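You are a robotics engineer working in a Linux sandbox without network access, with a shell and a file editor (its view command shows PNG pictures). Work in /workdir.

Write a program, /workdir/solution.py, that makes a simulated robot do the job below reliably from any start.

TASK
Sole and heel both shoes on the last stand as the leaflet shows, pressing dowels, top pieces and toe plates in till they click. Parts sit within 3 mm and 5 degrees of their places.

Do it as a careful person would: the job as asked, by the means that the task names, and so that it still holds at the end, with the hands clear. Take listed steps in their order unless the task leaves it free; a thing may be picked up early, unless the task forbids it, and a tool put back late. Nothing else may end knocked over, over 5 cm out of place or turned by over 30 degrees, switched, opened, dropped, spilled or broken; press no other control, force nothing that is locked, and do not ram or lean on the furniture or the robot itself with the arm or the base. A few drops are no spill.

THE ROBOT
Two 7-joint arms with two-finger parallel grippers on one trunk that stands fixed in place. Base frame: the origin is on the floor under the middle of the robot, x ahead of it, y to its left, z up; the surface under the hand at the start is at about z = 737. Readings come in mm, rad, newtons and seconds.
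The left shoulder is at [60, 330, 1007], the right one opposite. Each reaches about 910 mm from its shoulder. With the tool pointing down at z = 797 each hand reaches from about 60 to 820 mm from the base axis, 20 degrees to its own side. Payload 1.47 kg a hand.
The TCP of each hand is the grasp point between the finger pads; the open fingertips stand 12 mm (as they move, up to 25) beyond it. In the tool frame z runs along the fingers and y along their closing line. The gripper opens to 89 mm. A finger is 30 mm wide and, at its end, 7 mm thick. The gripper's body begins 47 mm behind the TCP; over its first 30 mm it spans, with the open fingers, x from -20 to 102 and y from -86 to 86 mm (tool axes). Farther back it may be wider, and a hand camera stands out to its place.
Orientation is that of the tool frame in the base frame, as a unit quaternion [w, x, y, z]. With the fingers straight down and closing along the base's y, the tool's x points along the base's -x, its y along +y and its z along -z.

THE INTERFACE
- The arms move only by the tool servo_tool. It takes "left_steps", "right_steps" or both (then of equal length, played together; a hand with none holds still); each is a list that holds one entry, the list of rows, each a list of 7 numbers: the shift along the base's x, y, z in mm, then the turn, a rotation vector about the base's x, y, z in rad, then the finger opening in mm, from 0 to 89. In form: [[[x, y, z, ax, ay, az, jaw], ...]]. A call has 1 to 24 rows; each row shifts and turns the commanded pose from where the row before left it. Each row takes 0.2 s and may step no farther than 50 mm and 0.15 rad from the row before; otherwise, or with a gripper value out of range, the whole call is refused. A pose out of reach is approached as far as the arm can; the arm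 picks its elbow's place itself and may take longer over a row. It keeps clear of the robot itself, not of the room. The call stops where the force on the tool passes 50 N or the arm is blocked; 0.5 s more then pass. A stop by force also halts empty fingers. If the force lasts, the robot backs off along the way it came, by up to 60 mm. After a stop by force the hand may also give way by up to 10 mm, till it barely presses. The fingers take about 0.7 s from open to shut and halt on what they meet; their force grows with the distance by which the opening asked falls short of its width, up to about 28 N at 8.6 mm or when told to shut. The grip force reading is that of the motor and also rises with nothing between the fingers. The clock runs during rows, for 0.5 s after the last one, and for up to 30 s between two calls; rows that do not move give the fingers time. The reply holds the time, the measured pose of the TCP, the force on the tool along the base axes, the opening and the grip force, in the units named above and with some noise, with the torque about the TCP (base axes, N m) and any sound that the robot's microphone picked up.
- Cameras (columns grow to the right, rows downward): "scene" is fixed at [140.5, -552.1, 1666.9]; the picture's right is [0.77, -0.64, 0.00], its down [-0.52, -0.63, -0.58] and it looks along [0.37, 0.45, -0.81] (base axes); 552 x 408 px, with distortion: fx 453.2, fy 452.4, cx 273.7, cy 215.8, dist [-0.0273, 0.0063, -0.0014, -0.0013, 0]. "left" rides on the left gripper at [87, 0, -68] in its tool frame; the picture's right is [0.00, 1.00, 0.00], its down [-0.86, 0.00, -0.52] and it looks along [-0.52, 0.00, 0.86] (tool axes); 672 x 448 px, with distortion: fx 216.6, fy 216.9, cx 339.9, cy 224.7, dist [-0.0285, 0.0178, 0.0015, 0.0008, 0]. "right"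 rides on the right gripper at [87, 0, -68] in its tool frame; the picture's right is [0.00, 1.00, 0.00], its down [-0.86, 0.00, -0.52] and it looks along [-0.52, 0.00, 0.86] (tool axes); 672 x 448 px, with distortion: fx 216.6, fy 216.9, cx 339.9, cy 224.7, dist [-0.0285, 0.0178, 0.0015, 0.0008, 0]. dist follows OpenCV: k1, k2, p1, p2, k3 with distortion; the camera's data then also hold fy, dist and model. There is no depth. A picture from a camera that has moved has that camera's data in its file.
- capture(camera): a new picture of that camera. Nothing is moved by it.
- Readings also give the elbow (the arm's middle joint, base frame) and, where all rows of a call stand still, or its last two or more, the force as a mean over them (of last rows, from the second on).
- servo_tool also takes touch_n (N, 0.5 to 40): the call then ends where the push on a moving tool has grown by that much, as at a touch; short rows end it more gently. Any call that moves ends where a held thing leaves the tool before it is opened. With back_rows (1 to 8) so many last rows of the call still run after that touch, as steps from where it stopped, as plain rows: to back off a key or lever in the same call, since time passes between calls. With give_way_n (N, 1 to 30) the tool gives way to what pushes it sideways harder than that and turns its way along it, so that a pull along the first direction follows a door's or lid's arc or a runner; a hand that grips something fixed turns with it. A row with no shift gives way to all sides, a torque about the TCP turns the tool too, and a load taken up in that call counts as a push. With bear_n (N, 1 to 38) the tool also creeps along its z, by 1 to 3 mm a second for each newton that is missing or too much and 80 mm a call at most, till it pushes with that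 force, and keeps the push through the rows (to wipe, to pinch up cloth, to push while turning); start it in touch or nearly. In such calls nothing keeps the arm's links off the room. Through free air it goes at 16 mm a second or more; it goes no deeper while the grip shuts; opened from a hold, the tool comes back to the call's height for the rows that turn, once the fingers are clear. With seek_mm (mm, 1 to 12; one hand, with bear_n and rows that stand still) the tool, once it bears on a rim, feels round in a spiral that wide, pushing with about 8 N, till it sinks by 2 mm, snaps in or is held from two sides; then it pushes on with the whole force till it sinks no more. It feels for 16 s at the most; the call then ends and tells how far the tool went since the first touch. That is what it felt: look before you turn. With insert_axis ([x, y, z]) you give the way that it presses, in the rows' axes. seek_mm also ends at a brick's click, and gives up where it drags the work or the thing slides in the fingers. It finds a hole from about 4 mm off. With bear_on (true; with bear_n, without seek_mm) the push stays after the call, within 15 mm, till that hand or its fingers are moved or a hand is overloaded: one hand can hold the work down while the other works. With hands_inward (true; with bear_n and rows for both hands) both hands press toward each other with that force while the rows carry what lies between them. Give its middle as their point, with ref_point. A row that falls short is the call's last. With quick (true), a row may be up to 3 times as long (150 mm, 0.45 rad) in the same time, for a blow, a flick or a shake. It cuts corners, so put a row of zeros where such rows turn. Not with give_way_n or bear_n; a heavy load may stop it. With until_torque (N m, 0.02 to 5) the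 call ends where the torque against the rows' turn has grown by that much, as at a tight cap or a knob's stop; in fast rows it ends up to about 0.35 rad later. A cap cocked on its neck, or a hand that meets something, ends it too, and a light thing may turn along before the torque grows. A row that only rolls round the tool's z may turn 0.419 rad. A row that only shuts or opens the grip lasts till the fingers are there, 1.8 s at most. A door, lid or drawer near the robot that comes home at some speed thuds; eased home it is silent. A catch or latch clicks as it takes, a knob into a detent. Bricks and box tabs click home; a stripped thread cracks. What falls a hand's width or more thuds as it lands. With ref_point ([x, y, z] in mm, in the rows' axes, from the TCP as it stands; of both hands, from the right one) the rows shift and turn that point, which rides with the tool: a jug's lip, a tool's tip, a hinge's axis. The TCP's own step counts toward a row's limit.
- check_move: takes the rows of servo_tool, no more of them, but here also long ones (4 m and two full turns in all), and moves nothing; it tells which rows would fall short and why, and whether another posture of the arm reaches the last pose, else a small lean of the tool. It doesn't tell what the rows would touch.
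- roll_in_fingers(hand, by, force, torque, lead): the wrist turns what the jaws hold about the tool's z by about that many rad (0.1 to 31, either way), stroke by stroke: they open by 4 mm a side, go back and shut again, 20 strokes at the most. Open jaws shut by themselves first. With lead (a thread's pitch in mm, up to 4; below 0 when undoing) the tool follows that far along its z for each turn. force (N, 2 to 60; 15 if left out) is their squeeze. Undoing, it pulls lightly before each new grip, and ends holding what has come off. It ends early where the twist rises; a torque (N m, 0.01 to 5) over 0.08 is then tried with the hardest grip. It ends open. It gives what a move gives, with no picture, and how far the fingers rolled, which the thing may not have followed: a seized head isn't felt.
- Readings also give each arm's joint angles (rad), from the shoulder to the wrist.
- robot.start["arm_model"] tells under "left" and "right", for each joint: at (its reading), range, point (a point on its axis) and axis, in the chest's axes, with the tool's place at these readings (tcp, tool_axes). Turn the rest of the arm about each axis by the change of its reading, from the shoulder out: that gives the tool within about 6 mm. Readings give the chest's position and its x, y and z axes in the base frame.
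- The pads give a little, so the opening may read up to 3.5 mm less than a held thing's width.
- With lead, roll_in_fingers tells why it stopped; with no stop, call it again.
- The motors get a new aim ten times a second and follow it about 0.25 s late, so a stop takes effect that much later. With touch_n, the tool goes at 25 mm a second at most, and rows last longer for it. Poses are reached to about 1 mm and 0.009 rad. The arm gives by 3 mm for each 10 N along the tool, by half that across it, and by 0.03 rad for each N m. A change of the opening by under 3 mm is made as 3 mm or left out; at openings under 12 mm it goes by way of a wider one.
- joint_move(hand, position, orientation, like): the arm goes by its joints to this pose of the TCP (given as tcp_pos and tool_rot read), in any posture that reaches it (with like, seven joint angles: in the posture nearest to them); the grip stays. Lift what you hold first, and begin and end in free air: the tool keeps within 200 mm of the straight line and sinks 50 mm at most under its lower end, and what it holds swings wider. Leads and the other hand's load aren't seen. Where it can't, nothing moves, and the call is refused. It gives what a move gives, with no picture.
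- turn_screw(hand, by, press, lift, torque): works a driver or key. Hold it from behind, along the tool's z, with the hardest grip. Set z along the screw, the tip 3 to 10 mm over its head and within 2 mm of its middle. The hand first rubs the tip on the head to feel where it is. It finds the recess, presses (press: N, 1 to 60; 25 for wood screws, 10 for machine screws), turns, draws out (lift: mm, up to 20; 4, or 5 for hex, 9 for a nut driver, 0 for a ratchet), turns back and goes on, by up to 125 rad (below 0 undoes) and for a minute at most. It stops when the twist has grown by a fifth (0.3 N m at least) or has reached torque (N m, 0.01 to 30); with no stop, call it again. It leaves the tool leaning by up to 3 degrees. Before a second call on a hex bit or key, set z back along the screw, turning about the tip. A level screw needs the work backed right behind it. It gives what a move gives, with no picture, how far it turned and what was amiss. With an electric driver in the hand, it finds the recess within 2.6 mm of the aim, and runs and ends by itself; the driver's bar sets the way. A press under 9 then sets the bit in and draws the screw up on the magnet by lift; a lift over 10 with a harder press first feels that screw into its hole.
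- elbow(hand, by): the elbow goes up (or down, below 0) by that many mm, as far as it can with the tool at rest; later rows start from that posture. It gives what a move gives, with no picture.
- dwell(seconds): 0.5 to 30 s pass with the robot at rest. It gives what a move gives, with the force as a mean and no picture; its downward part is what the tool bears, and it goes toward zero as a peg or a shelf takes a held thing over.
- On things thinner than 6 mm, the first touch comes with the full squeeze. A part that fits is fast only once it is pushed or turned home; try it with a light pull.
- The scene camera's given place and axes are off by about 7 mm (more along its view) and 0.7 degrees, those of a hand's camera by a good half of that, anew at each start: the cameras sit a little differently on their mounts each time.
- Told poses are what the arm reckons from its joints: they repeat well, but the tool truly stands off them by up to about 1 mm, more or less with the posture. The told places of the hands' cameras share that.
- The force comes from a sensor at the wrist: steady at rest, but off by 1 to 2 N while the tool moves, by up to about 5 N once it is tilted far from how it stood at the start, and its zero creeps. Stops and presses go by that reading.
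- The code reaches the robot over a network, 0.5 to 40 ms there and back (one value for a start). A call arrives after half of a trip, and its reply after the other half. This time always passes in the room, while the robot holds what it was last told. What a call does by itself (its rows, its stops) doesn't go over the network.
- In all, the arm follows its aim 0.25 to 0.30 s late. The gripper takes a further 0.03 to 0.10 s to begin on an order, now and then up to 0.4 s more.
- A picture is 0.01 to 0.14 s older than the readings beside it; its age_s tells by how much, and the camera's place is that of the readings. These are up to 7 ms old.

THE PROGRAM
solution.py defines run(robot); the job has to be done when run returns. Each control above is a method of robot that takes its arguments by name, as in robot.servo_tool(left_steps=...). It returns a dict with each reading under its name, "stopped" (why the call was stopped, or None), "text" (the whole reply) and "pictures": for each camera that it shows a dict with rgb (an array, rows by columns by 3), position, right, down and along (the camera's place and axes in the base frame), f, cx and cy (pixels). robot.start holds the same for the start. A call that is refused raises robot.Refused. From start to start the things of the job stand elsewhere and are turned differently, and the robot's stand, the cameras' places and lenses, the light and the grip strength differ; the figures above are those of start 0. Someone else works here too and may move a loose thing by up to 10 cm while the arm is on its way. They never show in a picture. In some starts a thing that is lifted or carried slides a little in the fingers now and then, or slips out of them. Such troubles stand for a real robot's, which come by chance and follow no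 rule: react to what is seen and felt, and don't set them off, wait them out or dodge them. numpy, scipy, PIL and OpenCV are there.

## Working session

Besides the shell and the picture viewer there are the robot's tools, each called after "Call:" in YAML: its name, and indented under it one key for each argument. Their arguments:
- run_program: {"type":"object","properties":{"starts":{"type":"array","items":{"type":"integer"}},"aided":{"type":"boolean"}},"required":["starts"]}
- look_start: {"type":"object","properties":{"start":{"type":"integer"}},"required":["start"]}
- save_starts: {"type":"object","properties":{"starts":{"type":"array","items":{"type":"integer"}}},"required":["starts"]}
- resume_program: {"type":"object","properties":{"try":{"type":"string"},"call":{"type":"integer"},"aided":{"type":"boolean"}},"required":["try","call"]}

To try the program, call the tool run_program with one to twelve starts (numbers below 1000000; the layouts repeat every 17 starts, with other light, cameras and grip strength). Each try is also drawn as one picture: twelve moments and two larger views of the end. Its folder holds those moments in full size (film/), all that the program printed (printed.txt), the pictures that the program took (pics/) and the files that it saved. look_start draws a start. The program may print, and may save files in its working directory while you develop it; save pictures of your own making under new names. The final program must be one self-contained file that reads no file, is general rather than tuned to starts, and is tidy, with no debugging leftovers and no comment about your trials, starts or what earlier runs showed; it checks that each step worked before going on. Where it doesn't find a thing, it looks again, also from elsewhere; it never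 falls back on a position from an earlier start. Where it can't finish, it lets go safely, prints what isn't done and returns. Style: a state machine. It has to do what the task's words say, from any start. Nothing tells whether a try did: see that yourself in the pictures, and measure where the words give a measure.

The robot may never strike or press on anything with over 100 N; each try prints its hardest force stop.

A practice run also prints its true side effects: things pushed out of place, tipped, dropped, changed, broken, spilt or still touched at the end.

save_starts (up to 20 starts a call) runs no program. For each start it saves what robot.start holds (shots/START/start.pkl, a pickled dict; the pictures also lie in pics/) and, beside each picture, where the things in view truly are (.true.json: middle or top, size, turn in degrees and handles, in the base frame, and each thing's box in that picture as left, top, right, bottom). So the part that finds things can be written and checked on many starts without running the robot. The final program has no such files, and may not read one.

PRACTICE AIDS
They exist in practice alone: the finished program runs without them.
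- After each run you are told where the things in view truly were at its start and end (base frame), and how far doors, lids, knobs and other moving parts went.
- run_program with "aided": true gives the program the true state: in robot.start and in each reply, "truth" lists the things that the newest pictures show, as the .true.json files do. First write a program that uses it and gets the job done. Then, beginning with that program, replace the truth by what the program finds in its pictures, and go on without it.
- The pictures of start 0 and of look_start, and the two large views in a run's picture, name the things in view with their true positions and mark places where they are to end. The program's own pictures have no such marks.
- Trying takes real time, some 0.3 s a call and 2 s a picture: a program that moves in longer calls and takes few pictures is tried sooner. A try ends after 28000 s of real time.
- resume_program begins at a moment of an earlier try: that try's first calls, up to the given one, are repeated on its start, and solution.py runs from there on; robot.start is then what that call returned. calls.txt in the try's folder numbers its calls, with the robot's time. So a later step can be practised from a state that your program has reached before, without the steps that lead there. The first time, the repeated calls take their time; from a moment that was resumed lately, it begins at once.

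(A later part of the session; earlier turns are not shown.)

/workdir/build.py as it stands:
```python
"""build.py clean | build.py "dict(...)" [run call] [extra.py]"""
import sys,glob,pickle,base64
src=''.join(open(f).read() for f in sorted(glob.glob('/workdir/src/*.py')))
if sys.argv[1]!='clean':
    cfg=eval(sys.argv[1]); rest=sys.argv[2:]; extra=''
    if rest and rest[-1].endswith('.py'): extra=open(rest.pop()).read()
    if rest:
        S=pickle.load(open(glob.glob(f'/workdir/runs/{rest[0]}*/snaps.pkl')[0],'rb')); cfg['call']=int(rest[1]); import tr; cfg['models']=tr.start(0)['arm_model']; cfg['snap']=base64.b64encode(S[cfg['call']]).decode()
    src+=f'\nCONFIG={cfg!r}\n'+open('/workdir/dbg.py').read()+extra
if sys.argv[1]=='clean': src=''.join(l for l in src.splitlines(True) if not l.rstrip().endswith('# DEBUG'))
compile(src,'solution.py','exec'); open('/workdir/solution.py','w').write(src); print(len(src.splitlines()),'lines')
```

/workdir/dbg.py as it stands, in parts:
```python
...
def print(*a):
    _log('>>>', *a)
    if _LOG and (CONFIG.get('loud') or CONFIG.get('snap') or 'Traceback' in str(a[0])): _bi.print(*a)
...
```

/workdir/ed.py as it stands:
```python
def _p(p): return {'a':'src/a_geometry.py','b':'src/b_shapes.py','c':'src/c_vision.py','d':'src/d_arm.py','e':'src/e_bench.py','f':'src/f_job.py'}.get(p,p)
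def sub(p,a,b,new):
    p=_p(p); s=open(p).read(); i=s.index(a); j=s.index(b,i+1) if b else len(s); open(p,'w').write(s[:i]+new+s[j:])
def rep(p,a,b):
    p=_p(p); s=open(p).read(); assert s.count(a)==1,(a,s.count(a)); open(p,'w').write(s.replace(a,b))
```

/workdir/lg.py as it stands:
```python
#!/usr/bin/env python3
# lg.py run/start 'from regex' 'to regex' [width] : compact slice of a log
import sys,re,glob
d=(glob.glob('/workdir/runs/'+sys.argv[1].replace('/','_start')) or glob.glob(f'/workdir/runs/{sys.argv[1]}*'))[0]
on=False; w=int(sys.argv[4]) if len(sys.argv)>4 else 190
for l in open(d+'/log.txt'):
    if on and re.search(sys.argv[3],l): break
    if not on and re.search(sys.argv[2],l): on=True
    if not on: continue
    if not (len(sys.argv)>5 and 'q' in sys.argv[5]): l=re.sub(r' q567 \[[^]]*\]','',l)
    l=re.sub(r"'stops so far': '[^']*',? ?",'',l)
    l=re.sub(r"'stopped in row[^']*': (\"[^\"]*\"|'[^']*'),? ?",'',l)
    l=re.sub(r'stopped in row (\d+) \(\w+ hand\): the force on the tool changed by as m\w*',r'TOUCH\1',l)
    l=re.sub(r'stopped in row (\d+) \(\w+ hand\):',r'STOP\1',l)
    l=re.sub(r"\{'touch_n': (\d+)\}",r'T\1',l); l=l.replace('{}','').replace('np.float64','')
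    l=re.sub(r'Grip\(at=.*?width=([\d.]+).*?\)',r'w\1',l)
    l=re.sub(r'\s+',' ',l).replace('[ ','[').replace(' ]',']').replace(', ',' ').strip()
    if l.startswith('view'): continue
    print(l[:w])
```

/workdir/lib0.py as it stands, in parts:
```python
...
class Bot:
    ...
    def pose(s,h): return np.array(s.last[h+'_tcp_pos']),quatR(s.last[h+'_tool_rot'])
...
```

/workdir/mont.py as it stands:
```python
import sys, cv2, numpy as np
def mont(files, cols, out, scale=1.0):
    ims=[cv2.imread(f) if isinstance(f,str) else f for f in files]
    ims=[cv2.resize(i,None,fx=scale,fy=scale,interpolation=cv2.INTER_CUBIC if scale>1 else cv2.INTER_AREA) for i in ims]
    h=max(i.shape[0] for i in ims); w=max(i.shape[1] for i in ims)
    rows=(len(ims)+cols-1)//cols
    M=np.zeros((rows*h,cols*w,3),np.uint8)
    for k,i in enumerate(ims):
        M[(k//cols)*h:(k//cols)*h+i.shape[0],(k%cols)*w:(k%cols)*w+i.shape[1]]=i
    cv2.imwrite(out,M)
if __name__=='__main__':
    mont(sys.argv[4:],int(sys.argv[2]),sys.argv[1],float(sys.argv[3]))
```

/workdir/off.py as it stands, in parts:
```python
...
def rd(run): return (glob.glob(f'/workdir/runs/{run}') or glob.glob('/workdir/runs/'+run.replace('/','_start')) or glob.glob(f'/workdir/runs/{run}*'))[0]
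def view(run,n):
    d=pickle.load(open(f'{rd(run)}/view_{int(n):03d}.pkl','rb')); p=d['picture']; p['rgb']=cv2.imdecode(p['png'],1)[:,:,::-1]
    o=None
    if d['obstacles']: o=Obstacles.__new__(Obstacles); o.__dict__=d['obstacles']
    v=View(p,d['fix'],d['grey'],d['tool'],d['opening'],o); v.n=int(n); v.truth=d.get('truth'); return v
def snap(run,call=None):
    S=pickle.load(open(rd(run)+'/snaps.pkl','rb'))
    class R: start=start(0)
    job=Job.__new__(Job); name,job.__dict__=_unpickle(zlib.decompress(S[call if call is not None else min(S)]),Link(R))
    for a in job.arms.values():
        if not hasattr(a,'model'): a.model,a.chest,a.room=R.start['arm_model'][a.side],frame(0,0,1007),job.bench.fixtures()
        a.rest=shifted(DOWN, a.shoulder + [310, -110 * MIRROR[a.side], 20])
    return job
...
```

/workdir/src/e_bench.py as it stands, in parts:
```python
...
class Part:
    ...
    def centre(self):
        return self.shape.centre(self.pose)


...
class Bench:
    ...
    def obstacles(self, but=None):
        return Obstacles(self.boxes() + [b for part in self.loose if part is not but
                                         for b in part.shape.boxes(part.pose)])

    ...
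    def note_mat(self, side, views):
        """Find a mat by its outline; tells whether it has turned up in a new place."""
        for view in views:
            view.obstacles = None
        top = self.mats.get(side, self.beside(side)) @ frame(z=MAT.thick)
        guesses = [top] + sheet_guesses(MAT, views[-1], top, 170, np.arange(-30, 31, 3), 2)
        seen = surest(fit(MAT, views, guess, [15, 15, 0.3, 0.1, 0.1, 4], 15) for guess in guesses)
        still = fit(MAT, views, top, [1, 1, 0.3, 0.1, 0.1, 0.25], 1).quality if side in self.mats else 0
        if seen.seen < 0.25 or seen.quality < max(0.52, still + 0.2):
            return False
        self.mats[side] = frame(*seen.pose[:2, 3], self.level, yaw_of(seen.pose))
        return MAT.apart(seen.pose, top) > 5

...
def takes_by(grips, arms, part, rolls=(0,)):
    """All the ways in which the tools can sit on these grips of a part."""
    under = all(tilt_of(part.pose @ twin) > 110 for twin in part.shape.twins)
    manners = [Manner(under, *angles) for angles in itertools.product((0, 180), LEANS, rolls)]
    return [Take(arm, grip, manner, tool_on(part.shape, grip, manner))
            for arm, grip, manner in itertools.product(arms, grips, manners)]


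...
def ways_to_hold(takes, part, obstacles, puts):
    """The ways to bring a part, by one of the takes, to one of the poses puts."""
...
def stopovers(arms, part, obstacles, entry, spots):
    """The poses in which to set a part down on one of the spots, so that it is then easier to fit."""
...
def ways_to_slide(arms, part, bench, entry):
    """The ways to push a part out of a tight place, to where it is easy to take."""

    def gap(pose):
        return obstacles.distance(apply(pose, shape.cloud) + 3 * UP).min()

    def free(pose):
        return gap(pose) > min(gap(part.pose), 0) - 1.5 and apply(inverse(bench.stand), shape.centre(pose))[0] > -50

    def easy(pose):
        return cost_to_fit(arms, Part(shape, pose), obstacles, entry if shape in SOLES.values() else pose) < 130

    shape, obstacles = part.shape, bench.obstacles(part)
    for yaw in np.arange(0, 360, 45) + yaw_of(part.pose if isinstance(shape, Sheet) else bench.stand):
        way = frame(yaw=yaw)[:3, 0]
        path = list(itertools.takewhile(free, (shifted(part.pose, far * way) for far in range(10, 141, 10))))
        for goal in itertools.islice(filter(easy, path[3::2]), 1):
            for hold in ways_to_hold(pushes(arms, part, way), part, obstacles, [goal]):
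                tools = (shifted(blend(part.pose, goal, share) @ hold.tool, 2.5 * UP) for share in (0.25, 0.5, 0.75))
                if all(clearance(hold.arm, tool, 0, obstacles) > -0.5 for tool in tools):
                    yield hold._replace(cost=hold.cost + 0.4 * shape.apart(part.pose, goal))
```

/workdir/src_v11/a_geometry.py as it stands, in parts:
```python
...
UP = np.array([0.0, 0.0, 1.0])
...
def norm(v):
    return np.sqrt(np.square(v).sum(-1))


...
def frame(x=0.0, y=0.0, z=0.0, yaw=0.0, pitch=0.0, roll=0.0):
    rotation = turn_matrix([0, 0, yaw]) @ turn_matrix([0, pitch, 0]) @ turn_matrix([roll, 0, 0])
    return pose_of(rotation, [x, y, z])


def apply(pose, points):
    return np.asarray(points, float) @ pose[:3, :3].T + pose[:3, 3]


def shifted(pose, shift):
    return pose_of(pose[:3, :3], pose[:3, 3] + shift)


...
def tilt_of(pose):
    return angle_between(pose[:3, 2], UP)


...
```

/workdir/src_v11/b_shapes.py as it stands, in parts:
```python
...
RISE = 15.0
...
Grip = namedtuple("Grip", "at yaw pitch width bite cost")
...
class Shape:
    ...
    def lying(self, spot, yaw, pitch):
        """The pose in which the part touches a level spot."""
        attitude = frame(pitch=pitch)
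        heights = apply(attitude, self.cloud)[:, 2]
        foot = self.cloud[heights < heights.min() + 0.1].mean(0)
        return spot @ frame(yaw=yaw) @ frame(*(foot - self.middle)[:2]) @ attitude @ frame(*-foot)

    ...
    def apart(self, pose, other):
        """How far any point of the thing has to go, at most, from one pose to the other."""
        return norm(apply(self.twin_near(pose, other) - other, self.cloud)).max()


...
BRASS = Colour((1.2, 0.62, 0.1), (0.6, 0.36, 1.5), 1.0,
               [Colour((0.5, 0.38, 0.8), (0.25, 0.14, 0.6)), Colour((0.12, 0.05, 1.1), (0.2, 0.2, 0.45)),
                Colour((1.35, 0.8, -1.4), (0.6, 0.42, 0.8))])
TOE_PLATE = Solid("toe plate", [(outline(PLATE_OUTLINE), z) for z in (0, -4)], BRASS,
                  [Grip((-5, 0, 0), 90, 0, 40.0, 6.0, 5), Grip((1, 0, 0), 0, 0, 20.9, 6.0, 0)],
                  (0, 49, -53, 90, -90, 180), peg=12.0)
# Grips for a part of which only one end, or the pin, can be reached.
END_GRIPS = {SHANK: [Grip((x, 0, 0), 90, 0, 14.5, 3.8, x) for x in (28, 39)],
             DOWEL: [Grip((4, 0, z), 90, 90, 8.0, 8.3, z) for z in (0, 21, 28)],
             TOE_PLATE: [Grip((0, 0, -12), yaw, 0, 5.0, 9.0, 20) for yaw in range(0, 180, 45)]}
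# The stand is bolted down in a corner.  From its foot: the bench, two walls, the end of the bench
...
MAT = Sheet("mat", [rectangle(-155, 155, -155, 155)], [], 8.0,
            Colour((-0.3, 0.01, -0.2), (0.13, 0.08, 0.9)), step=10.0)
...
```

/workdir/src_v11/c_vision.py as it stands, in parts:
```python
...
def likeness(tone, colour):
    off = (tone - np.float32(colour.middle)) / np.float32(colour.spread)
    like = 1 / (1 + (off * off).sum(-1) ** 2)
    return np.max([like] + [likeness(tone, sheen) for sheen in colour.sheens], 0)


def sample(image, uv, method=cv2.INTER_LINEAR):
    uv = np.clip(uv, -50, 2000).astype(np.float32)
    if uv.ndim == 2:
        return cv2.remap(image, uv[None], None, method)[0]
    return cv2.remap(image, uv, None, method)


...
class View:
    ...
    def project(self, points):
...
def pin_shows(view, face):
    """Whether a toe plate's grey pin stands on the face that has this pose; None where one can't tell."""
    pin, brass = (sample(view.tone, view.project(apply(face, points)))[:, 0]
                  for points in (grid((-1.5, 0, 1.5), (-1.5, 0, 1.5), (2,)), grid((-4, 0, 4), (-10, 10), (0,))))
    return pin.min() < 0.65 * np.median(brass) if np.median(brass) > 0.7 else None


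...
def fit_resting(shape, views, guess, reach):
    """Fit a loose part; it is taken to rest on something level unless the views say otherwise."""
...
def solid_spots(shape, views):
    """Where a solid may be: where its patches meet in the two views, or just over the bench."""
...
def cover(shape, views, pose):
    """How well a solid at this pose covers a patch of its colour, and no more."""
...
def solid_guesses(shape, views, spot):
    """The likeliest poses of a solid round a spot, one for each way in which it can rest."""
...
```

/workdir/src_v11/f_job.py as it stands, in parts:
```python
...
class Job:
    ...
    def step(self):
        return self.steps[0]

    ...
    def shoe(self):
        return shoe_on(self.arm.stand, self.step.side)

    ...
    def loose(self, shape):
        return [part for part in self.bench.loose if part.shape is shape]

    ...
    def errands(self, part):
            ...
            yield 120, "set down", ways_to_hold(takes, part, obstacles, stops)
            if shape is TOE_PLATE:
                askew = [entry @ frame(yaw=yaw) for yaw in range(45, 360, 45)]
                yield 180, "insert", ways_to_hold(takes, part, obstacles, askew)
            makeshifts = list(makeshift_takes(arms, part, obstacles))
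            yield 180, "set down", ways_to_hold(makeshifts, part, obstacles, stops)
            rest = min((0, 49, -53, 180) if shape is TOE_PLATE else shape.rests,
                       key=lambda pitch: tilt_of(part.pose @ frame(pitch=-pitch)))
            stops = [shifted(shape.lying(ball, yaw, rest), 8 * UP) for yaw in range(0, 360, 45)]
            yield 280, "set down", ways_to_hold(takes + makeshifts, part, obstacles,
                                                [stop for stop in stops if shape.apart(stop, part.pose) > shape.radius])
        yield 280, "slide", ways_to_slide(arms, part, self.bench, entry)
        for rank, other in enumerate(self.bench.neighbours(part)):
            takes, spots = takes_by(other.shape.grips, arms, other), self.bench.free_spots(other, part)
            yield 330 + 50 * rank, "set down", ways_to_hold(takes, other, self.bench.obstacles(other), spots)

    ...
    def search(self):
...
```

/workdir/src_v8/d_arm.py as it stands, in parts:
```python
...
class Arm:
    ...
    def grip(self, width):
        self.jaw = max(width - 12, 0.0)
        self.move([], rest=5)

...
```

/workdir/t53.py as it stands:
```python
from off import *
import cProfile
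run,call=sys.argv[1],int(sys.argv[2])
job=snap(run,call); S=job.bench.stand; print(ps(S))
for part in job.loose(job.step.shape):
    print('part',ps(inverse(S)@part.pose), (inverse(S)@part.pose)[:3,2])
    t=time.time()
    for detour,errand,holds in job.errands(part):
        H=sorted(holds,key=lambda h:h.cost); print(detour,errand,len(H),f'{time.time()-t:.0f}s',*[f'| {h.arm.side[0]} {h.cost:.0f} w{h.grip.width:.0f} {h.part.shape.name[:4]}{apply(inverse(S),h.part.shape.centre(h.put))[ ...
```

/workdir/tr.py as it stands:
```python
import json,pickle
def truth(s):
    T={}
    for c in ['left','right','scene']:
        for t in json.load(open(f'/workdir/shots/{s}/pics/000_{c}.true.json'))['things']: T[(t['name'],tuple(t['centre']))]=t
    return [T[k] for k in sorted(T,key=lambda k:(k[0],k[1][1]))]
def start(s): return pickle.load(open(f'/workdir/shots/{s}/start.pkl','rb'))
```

```bash
cd /workdir && python3 t53.py 056/78 681; cat > t84.py <<'E'
from off import *
job=snap('056/78',613); b=job.bench; ST['quiet']=1
true=frame(673.41,-408.58,744.99,176.2,180)
print(ps(true), ps(snap('056/78',681).loose(TOE_PLATE)[0].pose)); true=snap('056/78',681).loose(TOE_PLATE)[0].pose
for ns in ((105,106),(107,108),(113,114),(115,116),(117,118),(119,120),(125,126)):
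    V=[view('056/78',n) for n in ns]
    for v in V: v.obstacles=b.obstacles()
    T=[sample(v.tone,v.project(apply(true,TOE_PLATE.inner))) for v in V]
    print(ns,'tones',[np.median(t,0) for t in T],'like',[round(float(likeness(t,BRASS).mean()),2) for t in T],'cover',round(cover(TOE_PLATE,V,true),2))
    for sp in solid_spots(TOE_PLATE,V):
        if norm(sp-TOE_PLATE.centre(true))<30:
            for g in solid_guesses(TOE_PLATE,V,sp):
                s=fit_resting(TOE_PLATE,V,g,3)
                if s.quality>0.6: print('   ',sp,ps(s.pose),f'q{s.quality:.2f} c{cover(TOE_PLATE,V,s.pose):.2f} low {apply(s.pose,TOE_PLATE.cloud)[:,2].min()-b.level:.1f}',[pin_shows(v,s.pose if tilt_of(s.pose)<90 else s.pose@TOE_PLATE.overturn) for v in V])
E
python3 t84.py
```

```text
>>> [527.25  80.11 867.95] yaw 4.8 tilt 0.0
>>> part [ 104.74 -499.35 -122.42] yaw 171.3 tilt 180.0 [ 0.  0. -1.]
>>> 0 insert 0 0s
>>> 40 insert 0 1s
>>> 120 set down 0 5s
>>> 180 insert 0 5s
>>> 180 set down 0 16s
>>> 280 set down 44 17s | r 138 w21 toe  (1, 0, 0) (1, 180, -24, 0) t24/24 | r 140 w21 toe  (1, 0, 0) (1, 0, -24, 0) t24/24
>>> 280 slide 471 25s | r 29 w0 toe  None (0, 0, 0, 0) t0/0 | r 30 w0 toe  None (0, 0, 0, 0) t0/0
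>>> [ 673.41 -408.58  744.99] yaw -3.8 tilt 180.0 [ 673.61 -408.66  745.53] yaw 176.2 tilt 180.0
>>> (105, 106) tones [array([0.19, 0.15, 0.74], dtype=float32), array([0.4 , 0.33, 0.62], dtype=float32)] like [0.54, 0.7] cover 0.41
>>>     [ 679.69 -395.24  747.45] [ 678.65 -406.34  740.53] yaw 91.2 tilt 90.0 q0.79 c0.51 low -12.5 [None, None]
>>> (107, 108) tones [array([0.07, 0.01, 0.79], dtype=float32), array([0.35, 0.29, 0.63], dtype=float32)] like [0.74, 0.61] cover 0.45
>>> (113, 114) tones [array([0.67, 0.47, 0.55], dtype=float32), array([1.07, 0.67, 0.4 ], dtype=float32)] like [0.66, 0.9] cover 0.65
>>>     [ 673.04 -401.99  760.4 ] [ 673.66 -408.4   745.08] yaw 176.3 tilt 180.0 q0.96 c0.65 low 1.6 [None, np.True_]
>>>     [ 673.04 -401.99  760.4 ] [ 673.65 -408.4   745.07] yaw 176.3 tilt 180.0 q0.96 c0.65 low 1.6 [None, np.True_]
>>>     [ 671.52 -398.95  747.45] [ 672.25 -407.18  745.25] yaw 173.1 tilt 148.8 q0.77 c0.62 low -3.5 [None, np.True_]
>>>     [ 671.82 -400.79  755.45] [ 673.66 -408.4   745.08] yaw 176.3 tilt 180.0 q0.96 c0.65 low 1.6 [None, np.True_]
>>>     [ 671.82 -400.79  755.45] [ 673.65 -408.41  745.07] yaw 176.3 tilt 180.0 q0.96 c0.65 low 1.6 [None, np.True_]
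>>>     [ 673.15 -406.43  747.45] [ 673.65 -408.4   745.07] yaw 176.3 tilt 180.0 q0.96 c0.65 low 1.6 [None, np.True_]
>>>     [ 673.15 -406.43  747.45] [ 673.65 -408.41  745.06] yaw 176.3 tilt 180.0 q0.96 c0.65 low 1.6 [None, np.True_]
>>>     [ 673.15 -406.43  747.45] [ 673.66 -408.4   745.1 ] yaw 176.3 tilt 180.0 q0.96 c0.65 low 1.7 [None, np.True_]
>>> (115, 116) tones [array([ 0.02, -0.03,  0.81], dtype=float32), array([1.05, 0.56, 0.21], dtype=float32)] like [0.55, 0.87] cover 0.43
>>>     [ 673.72 -405.66  747.45] [ 674.11 -410.43  745.64] yaw 175.5 tilt 0.0 q0.93 c0.46 low -13.8 [None, np.False_]
>>>     [ 673.72 -405.66  747.45] [ 674.11 -410.36  745.71] yaw 175.4 tilt 0.0 q0.94 c0.46 low -13.7 [None, np.False_]
>>>     [ 673.72 -405.66  747.45] [ 675.17 -408.6   749.23] yaw 178.7 tilt 29.6 q0.87 c0.47 low -8.1 [None, np.False_]
>>>     [ 673.26 -398.59  755.45] [ 674.11 -410.4   745.66] yaw 175.5 tilt 0.0 q0.94 c0.46 low -13.8 [None, np.False_]
>>>     [ 673.26 -398.59  755.45] [ 674.07 -409.75  744.2 ] yaw 174.8 tilt 49.0 q0.75 c0.35 low -10.6 [None, np.False_]
>>>     [ 673.26 -398.59  755.45] [ 675.22 -407.6   750.67] yaw 176.1 tilt 29.0 q0.89 c0.46 low -6.8 [None, np.False_]
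>>> (117, 118) tones [array([0.12, 0.05, 0.77], dtype=float32), array([0.07, 0.03, 0.74], dtype=float32)] like [0.56, 0.59] cover 0.31
>>> (119, 120) tones [array([ 0.02, -0.02,  0.75], dtype=float32), array([0.06, 0.01, 0.78], dtype=float32)] like [0.53, 0.7] cover 0.42
>>> (125, 126) tones [array([0.85, 0.54, 0.48], dtype=float32), array([1.11, 0.66, 0.36], dtype=float32)] like [0.78, 0.95] cover 0.67
>>>     [ 673.43 -403.71  760.37] [ 673.6  -408.66  745.51] yaw 176.2 tilt 180.0 q0.96 c0.67 low 2.1 [None, np.True_]
>>>     [ 673.43 -403.71  760.37] [ 673.61 -408.66  745.51] yaw 176.2 tilt 180.0 q0.96 c0.67 low 2.1 [None, np.True_]
>>>     [ 673.43 -403.71  760.37] [ 672.79 -408.42  747.1 ] yaw 178.0 tilt 153.0 q0.90 c0.69 low -1.8 [None, np.True_]
>>>     [ 672.09 -400.64  747.45] [ 673.6  -408.66  745.5 ] yaw 176.2 tilt 180.0 q0.96 c0.67 low 2.0 [None, np.True_]
>>>     [ 672.09 -400.64  747.45] [ 672.65 -408.26  746.17] yaw 177.7 tilt 151.5 q0.89 c0.68 low -2.8 [None, np.True_]
>>>     [ 672.4  -402.5   755.45] [ 673.6  -408.66  745.51] yaw 176.2 tilt 180.0 q0.96 c0.67 low 2.1 [None, np.True_]
>>>     [ 672.4  -402.5   755.45] [ 672.74 -408.43  746.87] yaw 179.1 tilt 152.6 q0.91 c0.69 low -2.8 [None, np.True_]
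>>>     [ 673.28 -408.2   747.45] [ 673.6  -408.66  745.5 ] yaw 176.2 tilt 180.0 q0.96 c0.67 low 2.0 [None, np.True_]
>>>     [ 673.28 -408.2   747.45] [ 673.6  -408.67  745.49] yaw 176.2 tilt 180.0 q0.96 c0.67 low 2.0 [None, np.True_]
>>>     [ 673.28 -408.2   747.45] [ 673.61 -408.66  745.53] yaw 176.2 tilt 180.0 q0.96 c0.67 low 2.1 [None, np.True_]
```

```bash
cd /workdir && cat > t85.py <<'E'
from off import *
from multiprocessing import Pool
import re
def one(run):
    L=open(rd(run)+'/log.txt').read(); out=[]
    for k in (18,19):
        call=int(re.search(rf'== find .{k}.*call (\d+)',L)[1]); job=snap(run,call); b=job.bench
        b.loose=[]; ball=job.shoe@frame(160,0,RISE+5); heel=job.shoe@frame(16,0,32); arms=job.arms.values(); obs=b.obstacles(); row=[]
        stops=None
        for yaw in range(0,360,45):
            part=Part(TOE_PLATE,TOE_PLATE.lying(ball,yaw,180))
            stops=stops or stopovers(arms,part,obs,job.entry,[ball,heel])
            H=list(ways_to_hold(takes_by(TOE_PLATE.grips+END_GRIPS[TOE_PLATE],arms,part),part,obs,stops))
            h=min(H,key=lambda h:h.cost,default=None)
            row.append(f'{h.arm.side[0]}{h.cost:.0f}w{h.grip.width:.0f}' if h else '-')
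        out.append(f'{run} {job.step.side[0]} x{b.stand[0,3]:.0f} '+' '.join(f'{r:>8}' for r in row))
    return '\n'.join(out)
with Pool(6) as p:
    for o in p.map(one,['056/78','056/79','056/80','056/83','056/77','056/91']): say(o)
E
time python3 t85.py; grep -n "def lying" -A8 src/b_shapes.py
```

```text
056/78 r x527        -        -  l150w40  r157w40  l154w40  l150w40  r156w40        -
056/78 l x527        -        -  l126w40  l140w40  r176w40  l129w40  r186w40        -
056/79 r x340  r141w40  r142w40  r143w40  r143w40  r150w40  l169w40  r141w40  r141w40
056/79 l x340        -  l144w40  l144w40  r151w40  r151w40  l146w40  l145w40  r151w40
056/80 r x382  r128w40  r129w40  r130w40  r130w40  l182w40        -  r126w40  r125w40
056/80 l x382        -  l165w40  r151w40  r149w40  r158w40  l169w40  r150w40  r149w40
056/83 r x376        -  l150w40  l150w40  r160w40  l159w40  l150w40  l151w40  r158w40
056/83 l x376  l173w40  l163w40  l163w40        -  r215w40  l170w40  l170w40  l169w40
056/77 r x474        -        -  l158w40  r150w40  r153w40  l155w40  r149w40  r198w40
056/77 l x474        -        -  l158w40  l169w40  r192w40  l161w40  l171w40        -
056/91 r x545        -        -  l146w40  r222w40  l153w40  l146w40  r162w40        -
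056/91 l x545        -        -  l127w40  l139w40  r183w40  l129w40        -        -
119:    def lying(self, spot, yaw, pitch):
120-        """The pose in which the part touches a level spot."""
121-        attitude = frame(pitch=pitch)
122-        heights = apply(attitude, self.cloud)[:, 2]
123-        foot = self.cloud[heights < heights.min() + 0.1].mean(0)
124-        return spot @ frame(yaw=yaw) @ frame(*(foot - self.middle)[:2]) @ attitude @ frame(*-foot)
125-
126-    def twin_near(self, pose, other):
127-        return max((pose @ twin for twin in self.twins), key=lambda p: np.sum(p[:3, :3] * other[:3, :3]))
real	1m19.471s
user	2m32.720s
sys	0m0.158s
```

```bash
cd /workdir && python3 - <<'E'
from ed import *
rep('f','''            stops = [shifted(shape.lying(ball, yaw, rest), 8 * UP) for yaw in range(0, 360, 45)]
''','''            yaws = range(90, 271, 45) if (shape, rest) == (TOE_PLATE, 180) else range(0, 360, 45)
            stops = [shifted(shape.lying(ball, yaw, rest), 8 * UP) for yaw in yaws]
''')
rep('e','''    shape, obstacles = part.shape, bench.obstacles(part)
    for yaw in np.arange(0, 360, 45) + yaw_of''','''    shape, obstacles = part.shape, bench.obstacles(part)
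    needless = 300 * easy(part.pose)
    for yaw in np.arange(0, 360, 45) + yaw_of''')
rep('e','cost=hold.cost + 0.4 * shape.apart','cost=hold.cost + needless + 0.4 * shape.apart')
rep('e','return MAT.apart(seen.pose, top) > 5','return MAT.apart(seen.pose, top) > 10')
E
python3 t53.py 056/78 681; python3 build.py "dict(state='find', cap=1300)" 056_start78 609
```

```text
>>> [527.25  80.11 867.95] yaw 4.8 tilt 0.0
>>> part [ 104.74 -499.35 -122.42] yaw 171.3 tilt 180.0 [ 0.  0. -1.]
>>> 0 insert 0 0s
>>> 40 insert 0 1s
>>> 120 set down 0 5s
>>> 180 insert 0 6s
>>> 180 set down 0 18s
>>> 280 set down 37 19s | r 138 w21 toe  (1, 0, 0) (1, 180, -24, 0) t24/24 | r 147 w21 toe  (1, 0, 0) (1, 180, -32, 0) t32/32
>>> 280 slide 471 26s | r 329 w0 toe  None (0, 0, 0, 0) t0/0 | r 330 w0 toe  None (0, 0, 0, 0) t0/0
2431 lines
```

Call:
resume_program:
  try: "056_start78"
  call: 609

```text
start 78: the program ran to its end; ended at 1739 s after 188 calls; force stops 0; side effects: none; picture: runs/057_start78/film.png
truly, at the start (base frame, mm): steel shank middle [585.0, -346.0, 764.0], turned 6.0 degrees; cork filler middle [646.0, -276.0, 764.0], turned 6.0 degrees; leather sole middle [625.0, -90.0, 772.0], turned 6.0 degrees; dark heel lift middle [534.0, -200.0, 765.0], turned 6.0 degrees; pale heel lift middle [733.0, -180.0, 765.0], turned 6.0 degrees; dark heel lift middle [634.0, -190.0, 765.0], turned 6.0 degrees; steel shank middle [531.0, 525.0, 764.0], turned 14.0 degrees; cork filler middle [612.0, 480.0, 764.0], turned 14.0 degrees; leather sole middle [656.0, 298.0, 772.0], turned 14.0 degrees; dark heel lift middle [533.0, 371.0, 765.0], turned 14.0 degrees; pale heel lift middle [727.0, 420.0, 765.0], turned 14.0 degrees; dark heel lift middle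 [630.0, 395.0, 765.0], turned 14.0 degrees; heel dowel middle [677.0, -335.0, 773.0], turned 6.0 degrees; heel dowel middle [722.0, -330.0, 773.0], turned 6.0 degrees; rubber top piece middle [543.0, -288.0, 766.0], turned 6.0 degrees; toe plate middle [633.0, -398.0, 752.0], turned -17.0 degrees
truly, at the end (base frame, mm): leather sole middle [634.0, 29.0, 878.0], turned 5.0 degrees; dark heel lift middle [546.0, 21.0, 888.0], turned 5.0 degrees; pale heel lift middle [546.0, 22.0, 882.0], turned 5.0 degrees; dark heel lift middle [546.0, 21.0, 876.0], turned 5.0 degrees; leather sole middle [624.0, 148.0, 878.0], turned 5.0 degrees; dark heel lift middle [536.0, 140.0, 876.0], turned 5.0 degrees; pale heel lift middle [536.0, 141.0, 882.0], turned 5.0 degrees; dark heel lift middle [536.0, 141.0, 888.0], turned 5.0 degrees; rubber top piece middle [546.0, 21.0, 896.0], turned 5.0 degrees; toe plate middle [731.0, 161.0, 884.0], turned 5.0 degrees; rubber top piece middle [536.0, 141.0, 896.0], turned 5.0 degrees; toe plate middle [742.0, 34.0, 884.0], turned 5.0 degrees; wax tin middle [546.0, -536.0, 757.0], turned -85.0 degrees; parts board middle [629.0, 403.0, 760.0], turned -76.0 degrees; cream jar middle [593.0, -612.0, 768.0], turned -85.0 degrees; dauber middle [547.0, -671.0, 783.0], turned -85.0 degrees
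HOLD r 138 21 (1, 180, -24, 0) via set down
HOLD l 39 21 (1, 0, 0, 0) via set down
HOLD l 32 21 (1, 0, 0, 0) via set down
HOLD r 171 40 (1, 180, 40, 0) via set down
HOLD l 88 40 (0, 180, 56, 0) via set down
HOLD l 97 40 (0, 180, 24, 0) 
short toe plate 2.4
seen 0.88 [0.54 0.25 2.9 ] [-0.02 -0.04 -0.13]
before 1.6
pressed 1 38 0.1
calls 797 pics 35 real 1634
```

```bash
cd /workdir && ./lg.py 057/78 '== ' 'zzzz' 150 2>/dev/null | grep -E "^== (approach|search)|>>>|locate toe|plan " | head -50
```

```text
== search [19] toe plate left call 609 real 979
locate toe plate v[1 2] 1.1s
== search [19] toe plate left call 613 real 988
locate toe plate v[3 4] 3.0s
== search [19] toe plate left call 617 real 995
locate toe plate v[5 6] 0.0s
== search [19] toe plate left call 628 real 1008
locate toe plate v[7 8] 0.0s
== search [19] toe plate left call 640 real 1020
locate toe plate v[9 10] 2.5s [673.72 -408.29 745.08] yaw 176.3 tilt 180.0
== plan [19] toe plate left call 645 real 1029
== approach [19] toe plate left call 645 real 1054
plan right cost 138 w20.9 (True 180 -24 0) pick [672.75 -407.79 772.28] yaw -93.7 tilt 156.0 put [677.63 156. 923.54] yaw 50.0 tilt 156.0
>>> HOLD r 138 21 (1 180 -24 0) via set down
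== search [19] toe plate left call 666 real 1109
locate toe plate v[13 14] 1.9s [677.63 157.21 887.89] yaw -39.2 tilt 180.0
== plan [19] toe plate left call 672 real 1122
== approach [19] toe plate left call 672 real 1139
plan left cost 39 w20.9 (True 0 0 0) pick [678.4 156.58 911.17] yaw -129.2 tilt 180.0 put [682. 149.03 919.23] yaw 4.8 tilt 180.0
>>> HOLD l 39 21 (1 0 0 0) via set down
== search [19] toe plate left call 691 real 1238
locate toe plate v[17 18] 2.3s [684.21 147.76 888.49] yaw 94.8 tilt 180.0
== plan [19] toe plate left call 695 real 1243
== approach [19] toe plate left call 695 real 1260
plan left cost 32 w20.9 (True 0 0 0) pick [684.13 148.75 911.77] yaw 4.8 tilt 180.0 put [677.31 152.99 919.23] yaw -85.2 tilt 180.0
>>> HOLD l 32 21 (1 0 0 0) via set down
== search [19] toe plate left call 713 real 1361
locate toe plate v[21 22] 1.9s [676.42 153.32 889.05] yaw 4.7 tilt 180.0
== plan [19] toe plate left call 717 real 1367
== approach [19] toe plate left call 721 real 1399
plan right cost 171 w40.0 (True 180 40 0) pick [666.73 152.52 915.21] yaw -175.3 tilt 140.0 put [683.02 136.96 910.71] yaw 94.8 tilt 115.0
>>> HOLD r 171 40 (1 180 40 0) via set down
== search [19] toe plate left call 739 real 1443
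locate toe plate v[25 26] 1.8s [681.53 164.54 900.12] yaw 175.6 tilt 89.9
== plan [19] toe plate left call 745 real 1455
== approach [19] toe plate left call 745 real 1460
plan left cost 88 w40.0 (False 180 56 0) pick [679.9 184.41 914.75] yaw -84.5 tilt 146.1 put [520.64 149.47 942.24] yaw -25.2 tilt 174.0
>>> HOLD l 88 40 (0 180 56 0) via set down
== search [19] toe plate left call 761 real 1551
locate toe plate v[29 30] 0.7s [534.36 142.74 911.5] yaw 163.3 tilt 49.0
== plan [19] toe plate left call 765 real 1557
== approach [19] toe plate left call 765 real 1557
plan left cost 97 w40.0 (False 180 24 0) pick [522.46 149.11 929.81] yaw -19.8 tilt 154.8 put [725.14 161.14 920.13] yaw -175.2 tilt 156.0
>>> HOLD l 97 40 (0 180 24 0)
>>> short toe plate 2.4
>>> seen 0.88 [0.54 0.25 2.9] [-0.02 -0.04 -0.13]
>>> before 1.6
>>> pressed 1 38 0.1
>>> calls 797 pics 35 real 1634
```

```bash
cd /workdir && for c in 672 695; do python3 t53.py 057/78 $c | grep -E "part|120" & done; wait; python3 - <<'E'
from ed import *
rep('b','''# Grips for a part of which only one end, or the pin, can be reached.''','''# Grips for a part of which only one end can be reached, or that lies with its pin up.''')
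rep('b','''TOE_PLATE: [Grip((0, 0, -12), yaw, 0, 5.0, 9.0, 20) for yaw in range(0, 180, 45)]}''','''TOE_PLATE: [Grip((-5, 0, 0), 90, 0, 40.0, 4.2, 10),
                         *(Grip((0, 0, -12), yaw, 0, 5.0, 9.0, 20) for yaw in range(0, 180, 45))]}''')
E
for c in 672 695; do python3 t53.py 057/78 $c | grep -E "part|120" & done;  python3 t53.py 056/78 681 | grep -E "part|120"; wait; python3 t85.py
```

```text
>>> part [162.1   54.21  20.55] yaw 90.0 tilt 180.0 [ 0.  0. -1.]
>>> 120 set down 4 7s | r 179 w40 toe  (-5, 0, 0) (1, 0, -56, 0) t56/49 | r 183 w40 toe  (-5, 0, 0) (1, 0, -48, 0) t48/57
>>> part [156.33  64.18  19.94] yaw -44.0 tilt 180.0 [ 0.  0. -1.]
>>> 120 set down 0 6s
>>> part [ 104.74 -499.35 -122.42] yaw 171.3 tilt 180.0 [ 0.  0. -1.]
>>> 120 set down 0 9s
>>> part [156.33  64.18  19.94] yaw -44.0 tilt 180.0 [ 0.  0. -1.]
>>> 120 set down 0 9s
>>> part [162.1   54.21  20.55] yaw 90.0 tilt 180.0 [ 0.  0. -1.]
>>> 120 set down 9 12s | r 179 w40 toe  (-5, 0, 0) (1, 0, -56, 0) t56/49 | r 181 w40 toe  (-5, 0, 0) (1, 0, -56, 0) t56/49
056/78 r x527        -        -  l150w40  r157w40  l154w40  l150w40  r156w40        -
056/78 l x527        -        -  l125w40  l140w40  r176w40  l129w40  r181w40        -
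056/79 r x340  r141w40  r142w40  r142w40  r143w40  r150w40  l169w40  r141w40  r141w40
056/79 l x340        -  l144w40  l144w40  r151w40  r151w40  l146w40  l145w40  r151w40
056/80 r x382  r128w40  r129w40  r130w40  r130w40  l182w40        -  r125w40  r125w40
056/80 l x382        -  l163w40  r151w40  r147w40  r158w40  l169w40  r148w40  r147w40
056/83 r x376        -  l150w40  l150w40  r160w40  l159w40  l150w40  l151w40  r157w40
056/83 l x376  l158w40  l132w40  l132w40        -  r184w40  l138w40  l142w40  l154w40
056/77 r x474        -        -  l158w40  r150w40  r153w40  l155w40  r149w40  r198w40
056/77 l x474        -        -  l140w40  l159w40  r174w40  l141w40  l162w40        -
056/91 r x545        -        -  l146w40  r218w40  l153w40  l146w40  r162w40        -
056/91 l x545        -        -  l126w40  l139w40  r183w40  l129w40        -        -
```

```bash
cd /workdir && ls && wc -l src/*.py && grep -n "yaws" src/f_job.py | head -20
```

```text
ap.py
ba.py
build.py
bx.py
c1.py
cp.py
crop.py
cs.py
cz.py
dbg.py
dr.py
ds.py
dv.py
dw.py
e1.py
e2.py
e3.py
e4.py
e5.py
e6.py
e7.py
ed.py
ex1.py
ex2.py
ex3.py
fk.py
geo.py
gl.sh
h1.py
h2.py
h3.pkl
h3.py
h4.py
lg.py
lib0.py
m0.py
m1.py
m1b.py
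m2.py
m3.py
mc.out
mc.py
mont.py
o1.txt
o2.txt
off.py
parts.pkl
pics
runs
shoe11.pkl
shoe6.pkl
shots
show.py
sm.py
solution.py
src
src_v1
src_v10
src_v11
src_v2
src_v3
src_v4
src_v5
src_v6
src_v7
src_v8
src_v9
stands.pkl
start0
t1.py
t10.py
t11.py
t12.py
t13.py
t14.py
t15.py
t16.py
t17.py
t18.py
t19.py
t2.py
t20.py
t21.py
t22.py
t23.py
t3.py
t30.py
t31.py
t32.py
t33.py
t34.py
t35.py
t36.py
t37.py
t38.py
t39.py
t4.py
t40.py
t41.py
t42.py
t43.py
t44.py
t45.py
t46.py
t47.py
t48.py
t49.py
t5.py
t50.py
t51.py
t52.py
t53.py
t54.py
t55.py
t56.py
t57.py
t58.py
t59.py
t6.py
t60.py
t61.py
t62.py
t63.py
t64.py
t65.py
t66.py
t67.py
t68.py
t7.py
t70.py
t71.py
t72.py
t73.py
t74.py
t75.py
t8.py
t80.py
t81.py
t82.py
t83.py
t84.py
t85.py
t9.py
tr.py
v
x1.py
x10.py
x11.py
x2.py
x3.py
x4.py
x5.py
x6.py
x7.py
x8.py
x9.py
z.py
   118 src/a_geometry.py
   295 src/b_shapes.py
   471 src/c_vision.py
   296 src/d_arm.py
   472 src/e_bench.py
   656 src/f_job.py
  2308 total
211:            yaws = range(90, 271, 45) if (shape, rest) == (TOE_PLATE, 180) else range(0, 360, 45)
212:            stops = [shifted(shape.lying(ball, yaw, rest), 8 * UP) for yaw in yaws]
```

```bash
cd /workdir && cat build.py && cat src/a_geometry.py
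```

```text
"""build.py clean | build.py "dict(...)" [run call] [extra.py]"""
import sys,glob,pickle,base64
src=''.join(open(f).read() for f in sorted(glob.glob('/workdir/src/*.py')))
if sys.argv[1]!='clean':
    cfg=eval(sys.argv[1]); rest=sys.argv[2:]; extra=''
    if rest and rest[-1].endswith('.py'): extra=open(rest.pop()).read()
    if rest:
        S=pickle.load(open(glob.glob(f'/workdir/runs/{rest[0]}*/snaps.pkl')[0],'rb')); cfg['call']=int(rest[1]); import tr; cfg['models']=tr.start(0)['arm_model']; cfg['snap']=base64.b64encode(S[cfg['call']]).decode()
    src+=f'\nCONFIG={cfg!r}\n'+open('/workdir/dbg.py').read()+extra
if sys.argv[1]=='clean': src=''.join(l for l in src.splitlines(True) if not l.rstrip().endswith('# DEBUG'))
compile(src,'solution.py','exec'); open('/workdir/solution.py','w').write(src); print(len(src.splitlines()),'lines')
"""Sole and heel the two shoes on the last stand, step by step as the leaflet shows.

Each hand first calibrates its camera on the shoes and surveys its half of the bench.  A state
machine then takes every part through find, plan, approach, grasp, carry, align, insert, release,
inspect and press; a state whose check fails raises a Setback, which leads to recover.  Parts are
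found by fitting their outlines to colour edges in the hand cameras' pictures.
Lengths are in mm, angles in degrees, poses are 4 x 4 matrices in the base frame.
"""
import contextlib
import copy
import functools
import itertools
from collections import namedtuple

import cv2
import numpy as np
from scipy.interpolate import PchipInterpolator
from scipy.optimize import minimize
from scipy.spatial.transform import Rotation

# ---------------------------------------------------------------- poses

UP = np.array([0.0, 0.0, 1.0])
inverse = np.linalg.inv


def norm(v):
    return np.sqrt(np.square(v).sum(-1))


def unit(v):
    return v / (norm(v)[..., None] + 1e-12)


def turn_matrix(vector):
    return cv2.Rodrigues(np.radians(np.asarray(vector, float)))[0]


def turn_vector(matrix):
    return np.degrees(Rotation.from_matrix(matrix[:3, :3]).as_rotvec())


def pose_of(rotation, position):
    pose = np.eye(4)
    pose[:3, :3], pose[:3, 3] = rotation, position
    return pose


def frame(x=0.0, y=0.0, z=0.0, yaw=0.0, pitch=0.0, roll=0.0):
    rotation = turn_matrix([0, 0, yaw]) @ turn_matrix([0, pitch, 0]) @ turn_matrix([roll, 0, 0])
    return pose_of(rotation, [x, y, z])


def apply(pose, points):
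    return np.asarray(points, float) @ pose[:3, :3].T + pose[:3, 3]


def shifted(pose, shift):
    return pose_of(pose[:3, :3], pose[:3, 3] + shift)


def turned(pose, vector, about):
    rotation = turn_matrix(vector)
    return pose_of(rotation, about - rotation @ about) @ pose


def blend(a, b, share):
    rotation = turn_matrix(share * turn_vector(b @ inverse(a))) @ a[:3, :3]
    return pose_of(rotation, a[:3, 3] + share * (b[:3, 3] - a[:3, 3]))


def angle_between(a, b):
    return np.degrees(np.arccos(np.clip(unit(a) @ unit(b), -1, 1)))


def swing(a, b):
    """The shortest turn that takes direction a to direction b."""
    return unit(np.cross(a, b)) * angle_between(a, b)


def yaw_of(pose):
    return np.degrees(np.arctan2(pose[1, 0], pose[0, 0]))


def tilt_of(pose):
    return angle_between(pose[:3, 2], UP)


def grid(*axes):
    return np.array(list(itertools.product(*axes)), float)


def box(pose, a, b):
    """The box between two corners, given in the axes of a pose: its own pose and half sizes."""
    a, b = np.array(a, float), np.array(b, float)
    return pose_of(pose[:3, :3], apply(pose, (a + b) / 2)), abs(b - a) / 2


class Obstacles:
    """Boxes that the hand keeps clear of and that the camera can't see through."""

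    def __init__(self, boxes):
        poses, halves = map(np.array, zip(*boxes))
        self.turns, self.middles, self.halves = poses[:, :3, :3], poses[:, None, :3, 3], halves[:, None]

    def distance(self, points):
        out = abs((points - self.middles) @ self.turns) - self.halves
        return (norm(np.maximum(out, 0)) + np.minimum(out.max(-1), 0)).min(0)

    def free_share(self, eye, points):
        """What share of the way from the eye to each point is free; the boxes count as a little smaller."""
        start = (eye - self.middles) @ self.turns
        way = (points - eye) @ self.turns + 1e-9
        middle, half = -start / way, np.maximum(self.halves - 2, 0.1) / abs(way)
        enters, leaves = (middle - half).max(-1), (middle + half).min(-1)
        return np.where((enters < leaves) & (leaves > 0), enters, 1).clip(0, 1).min(0)
```

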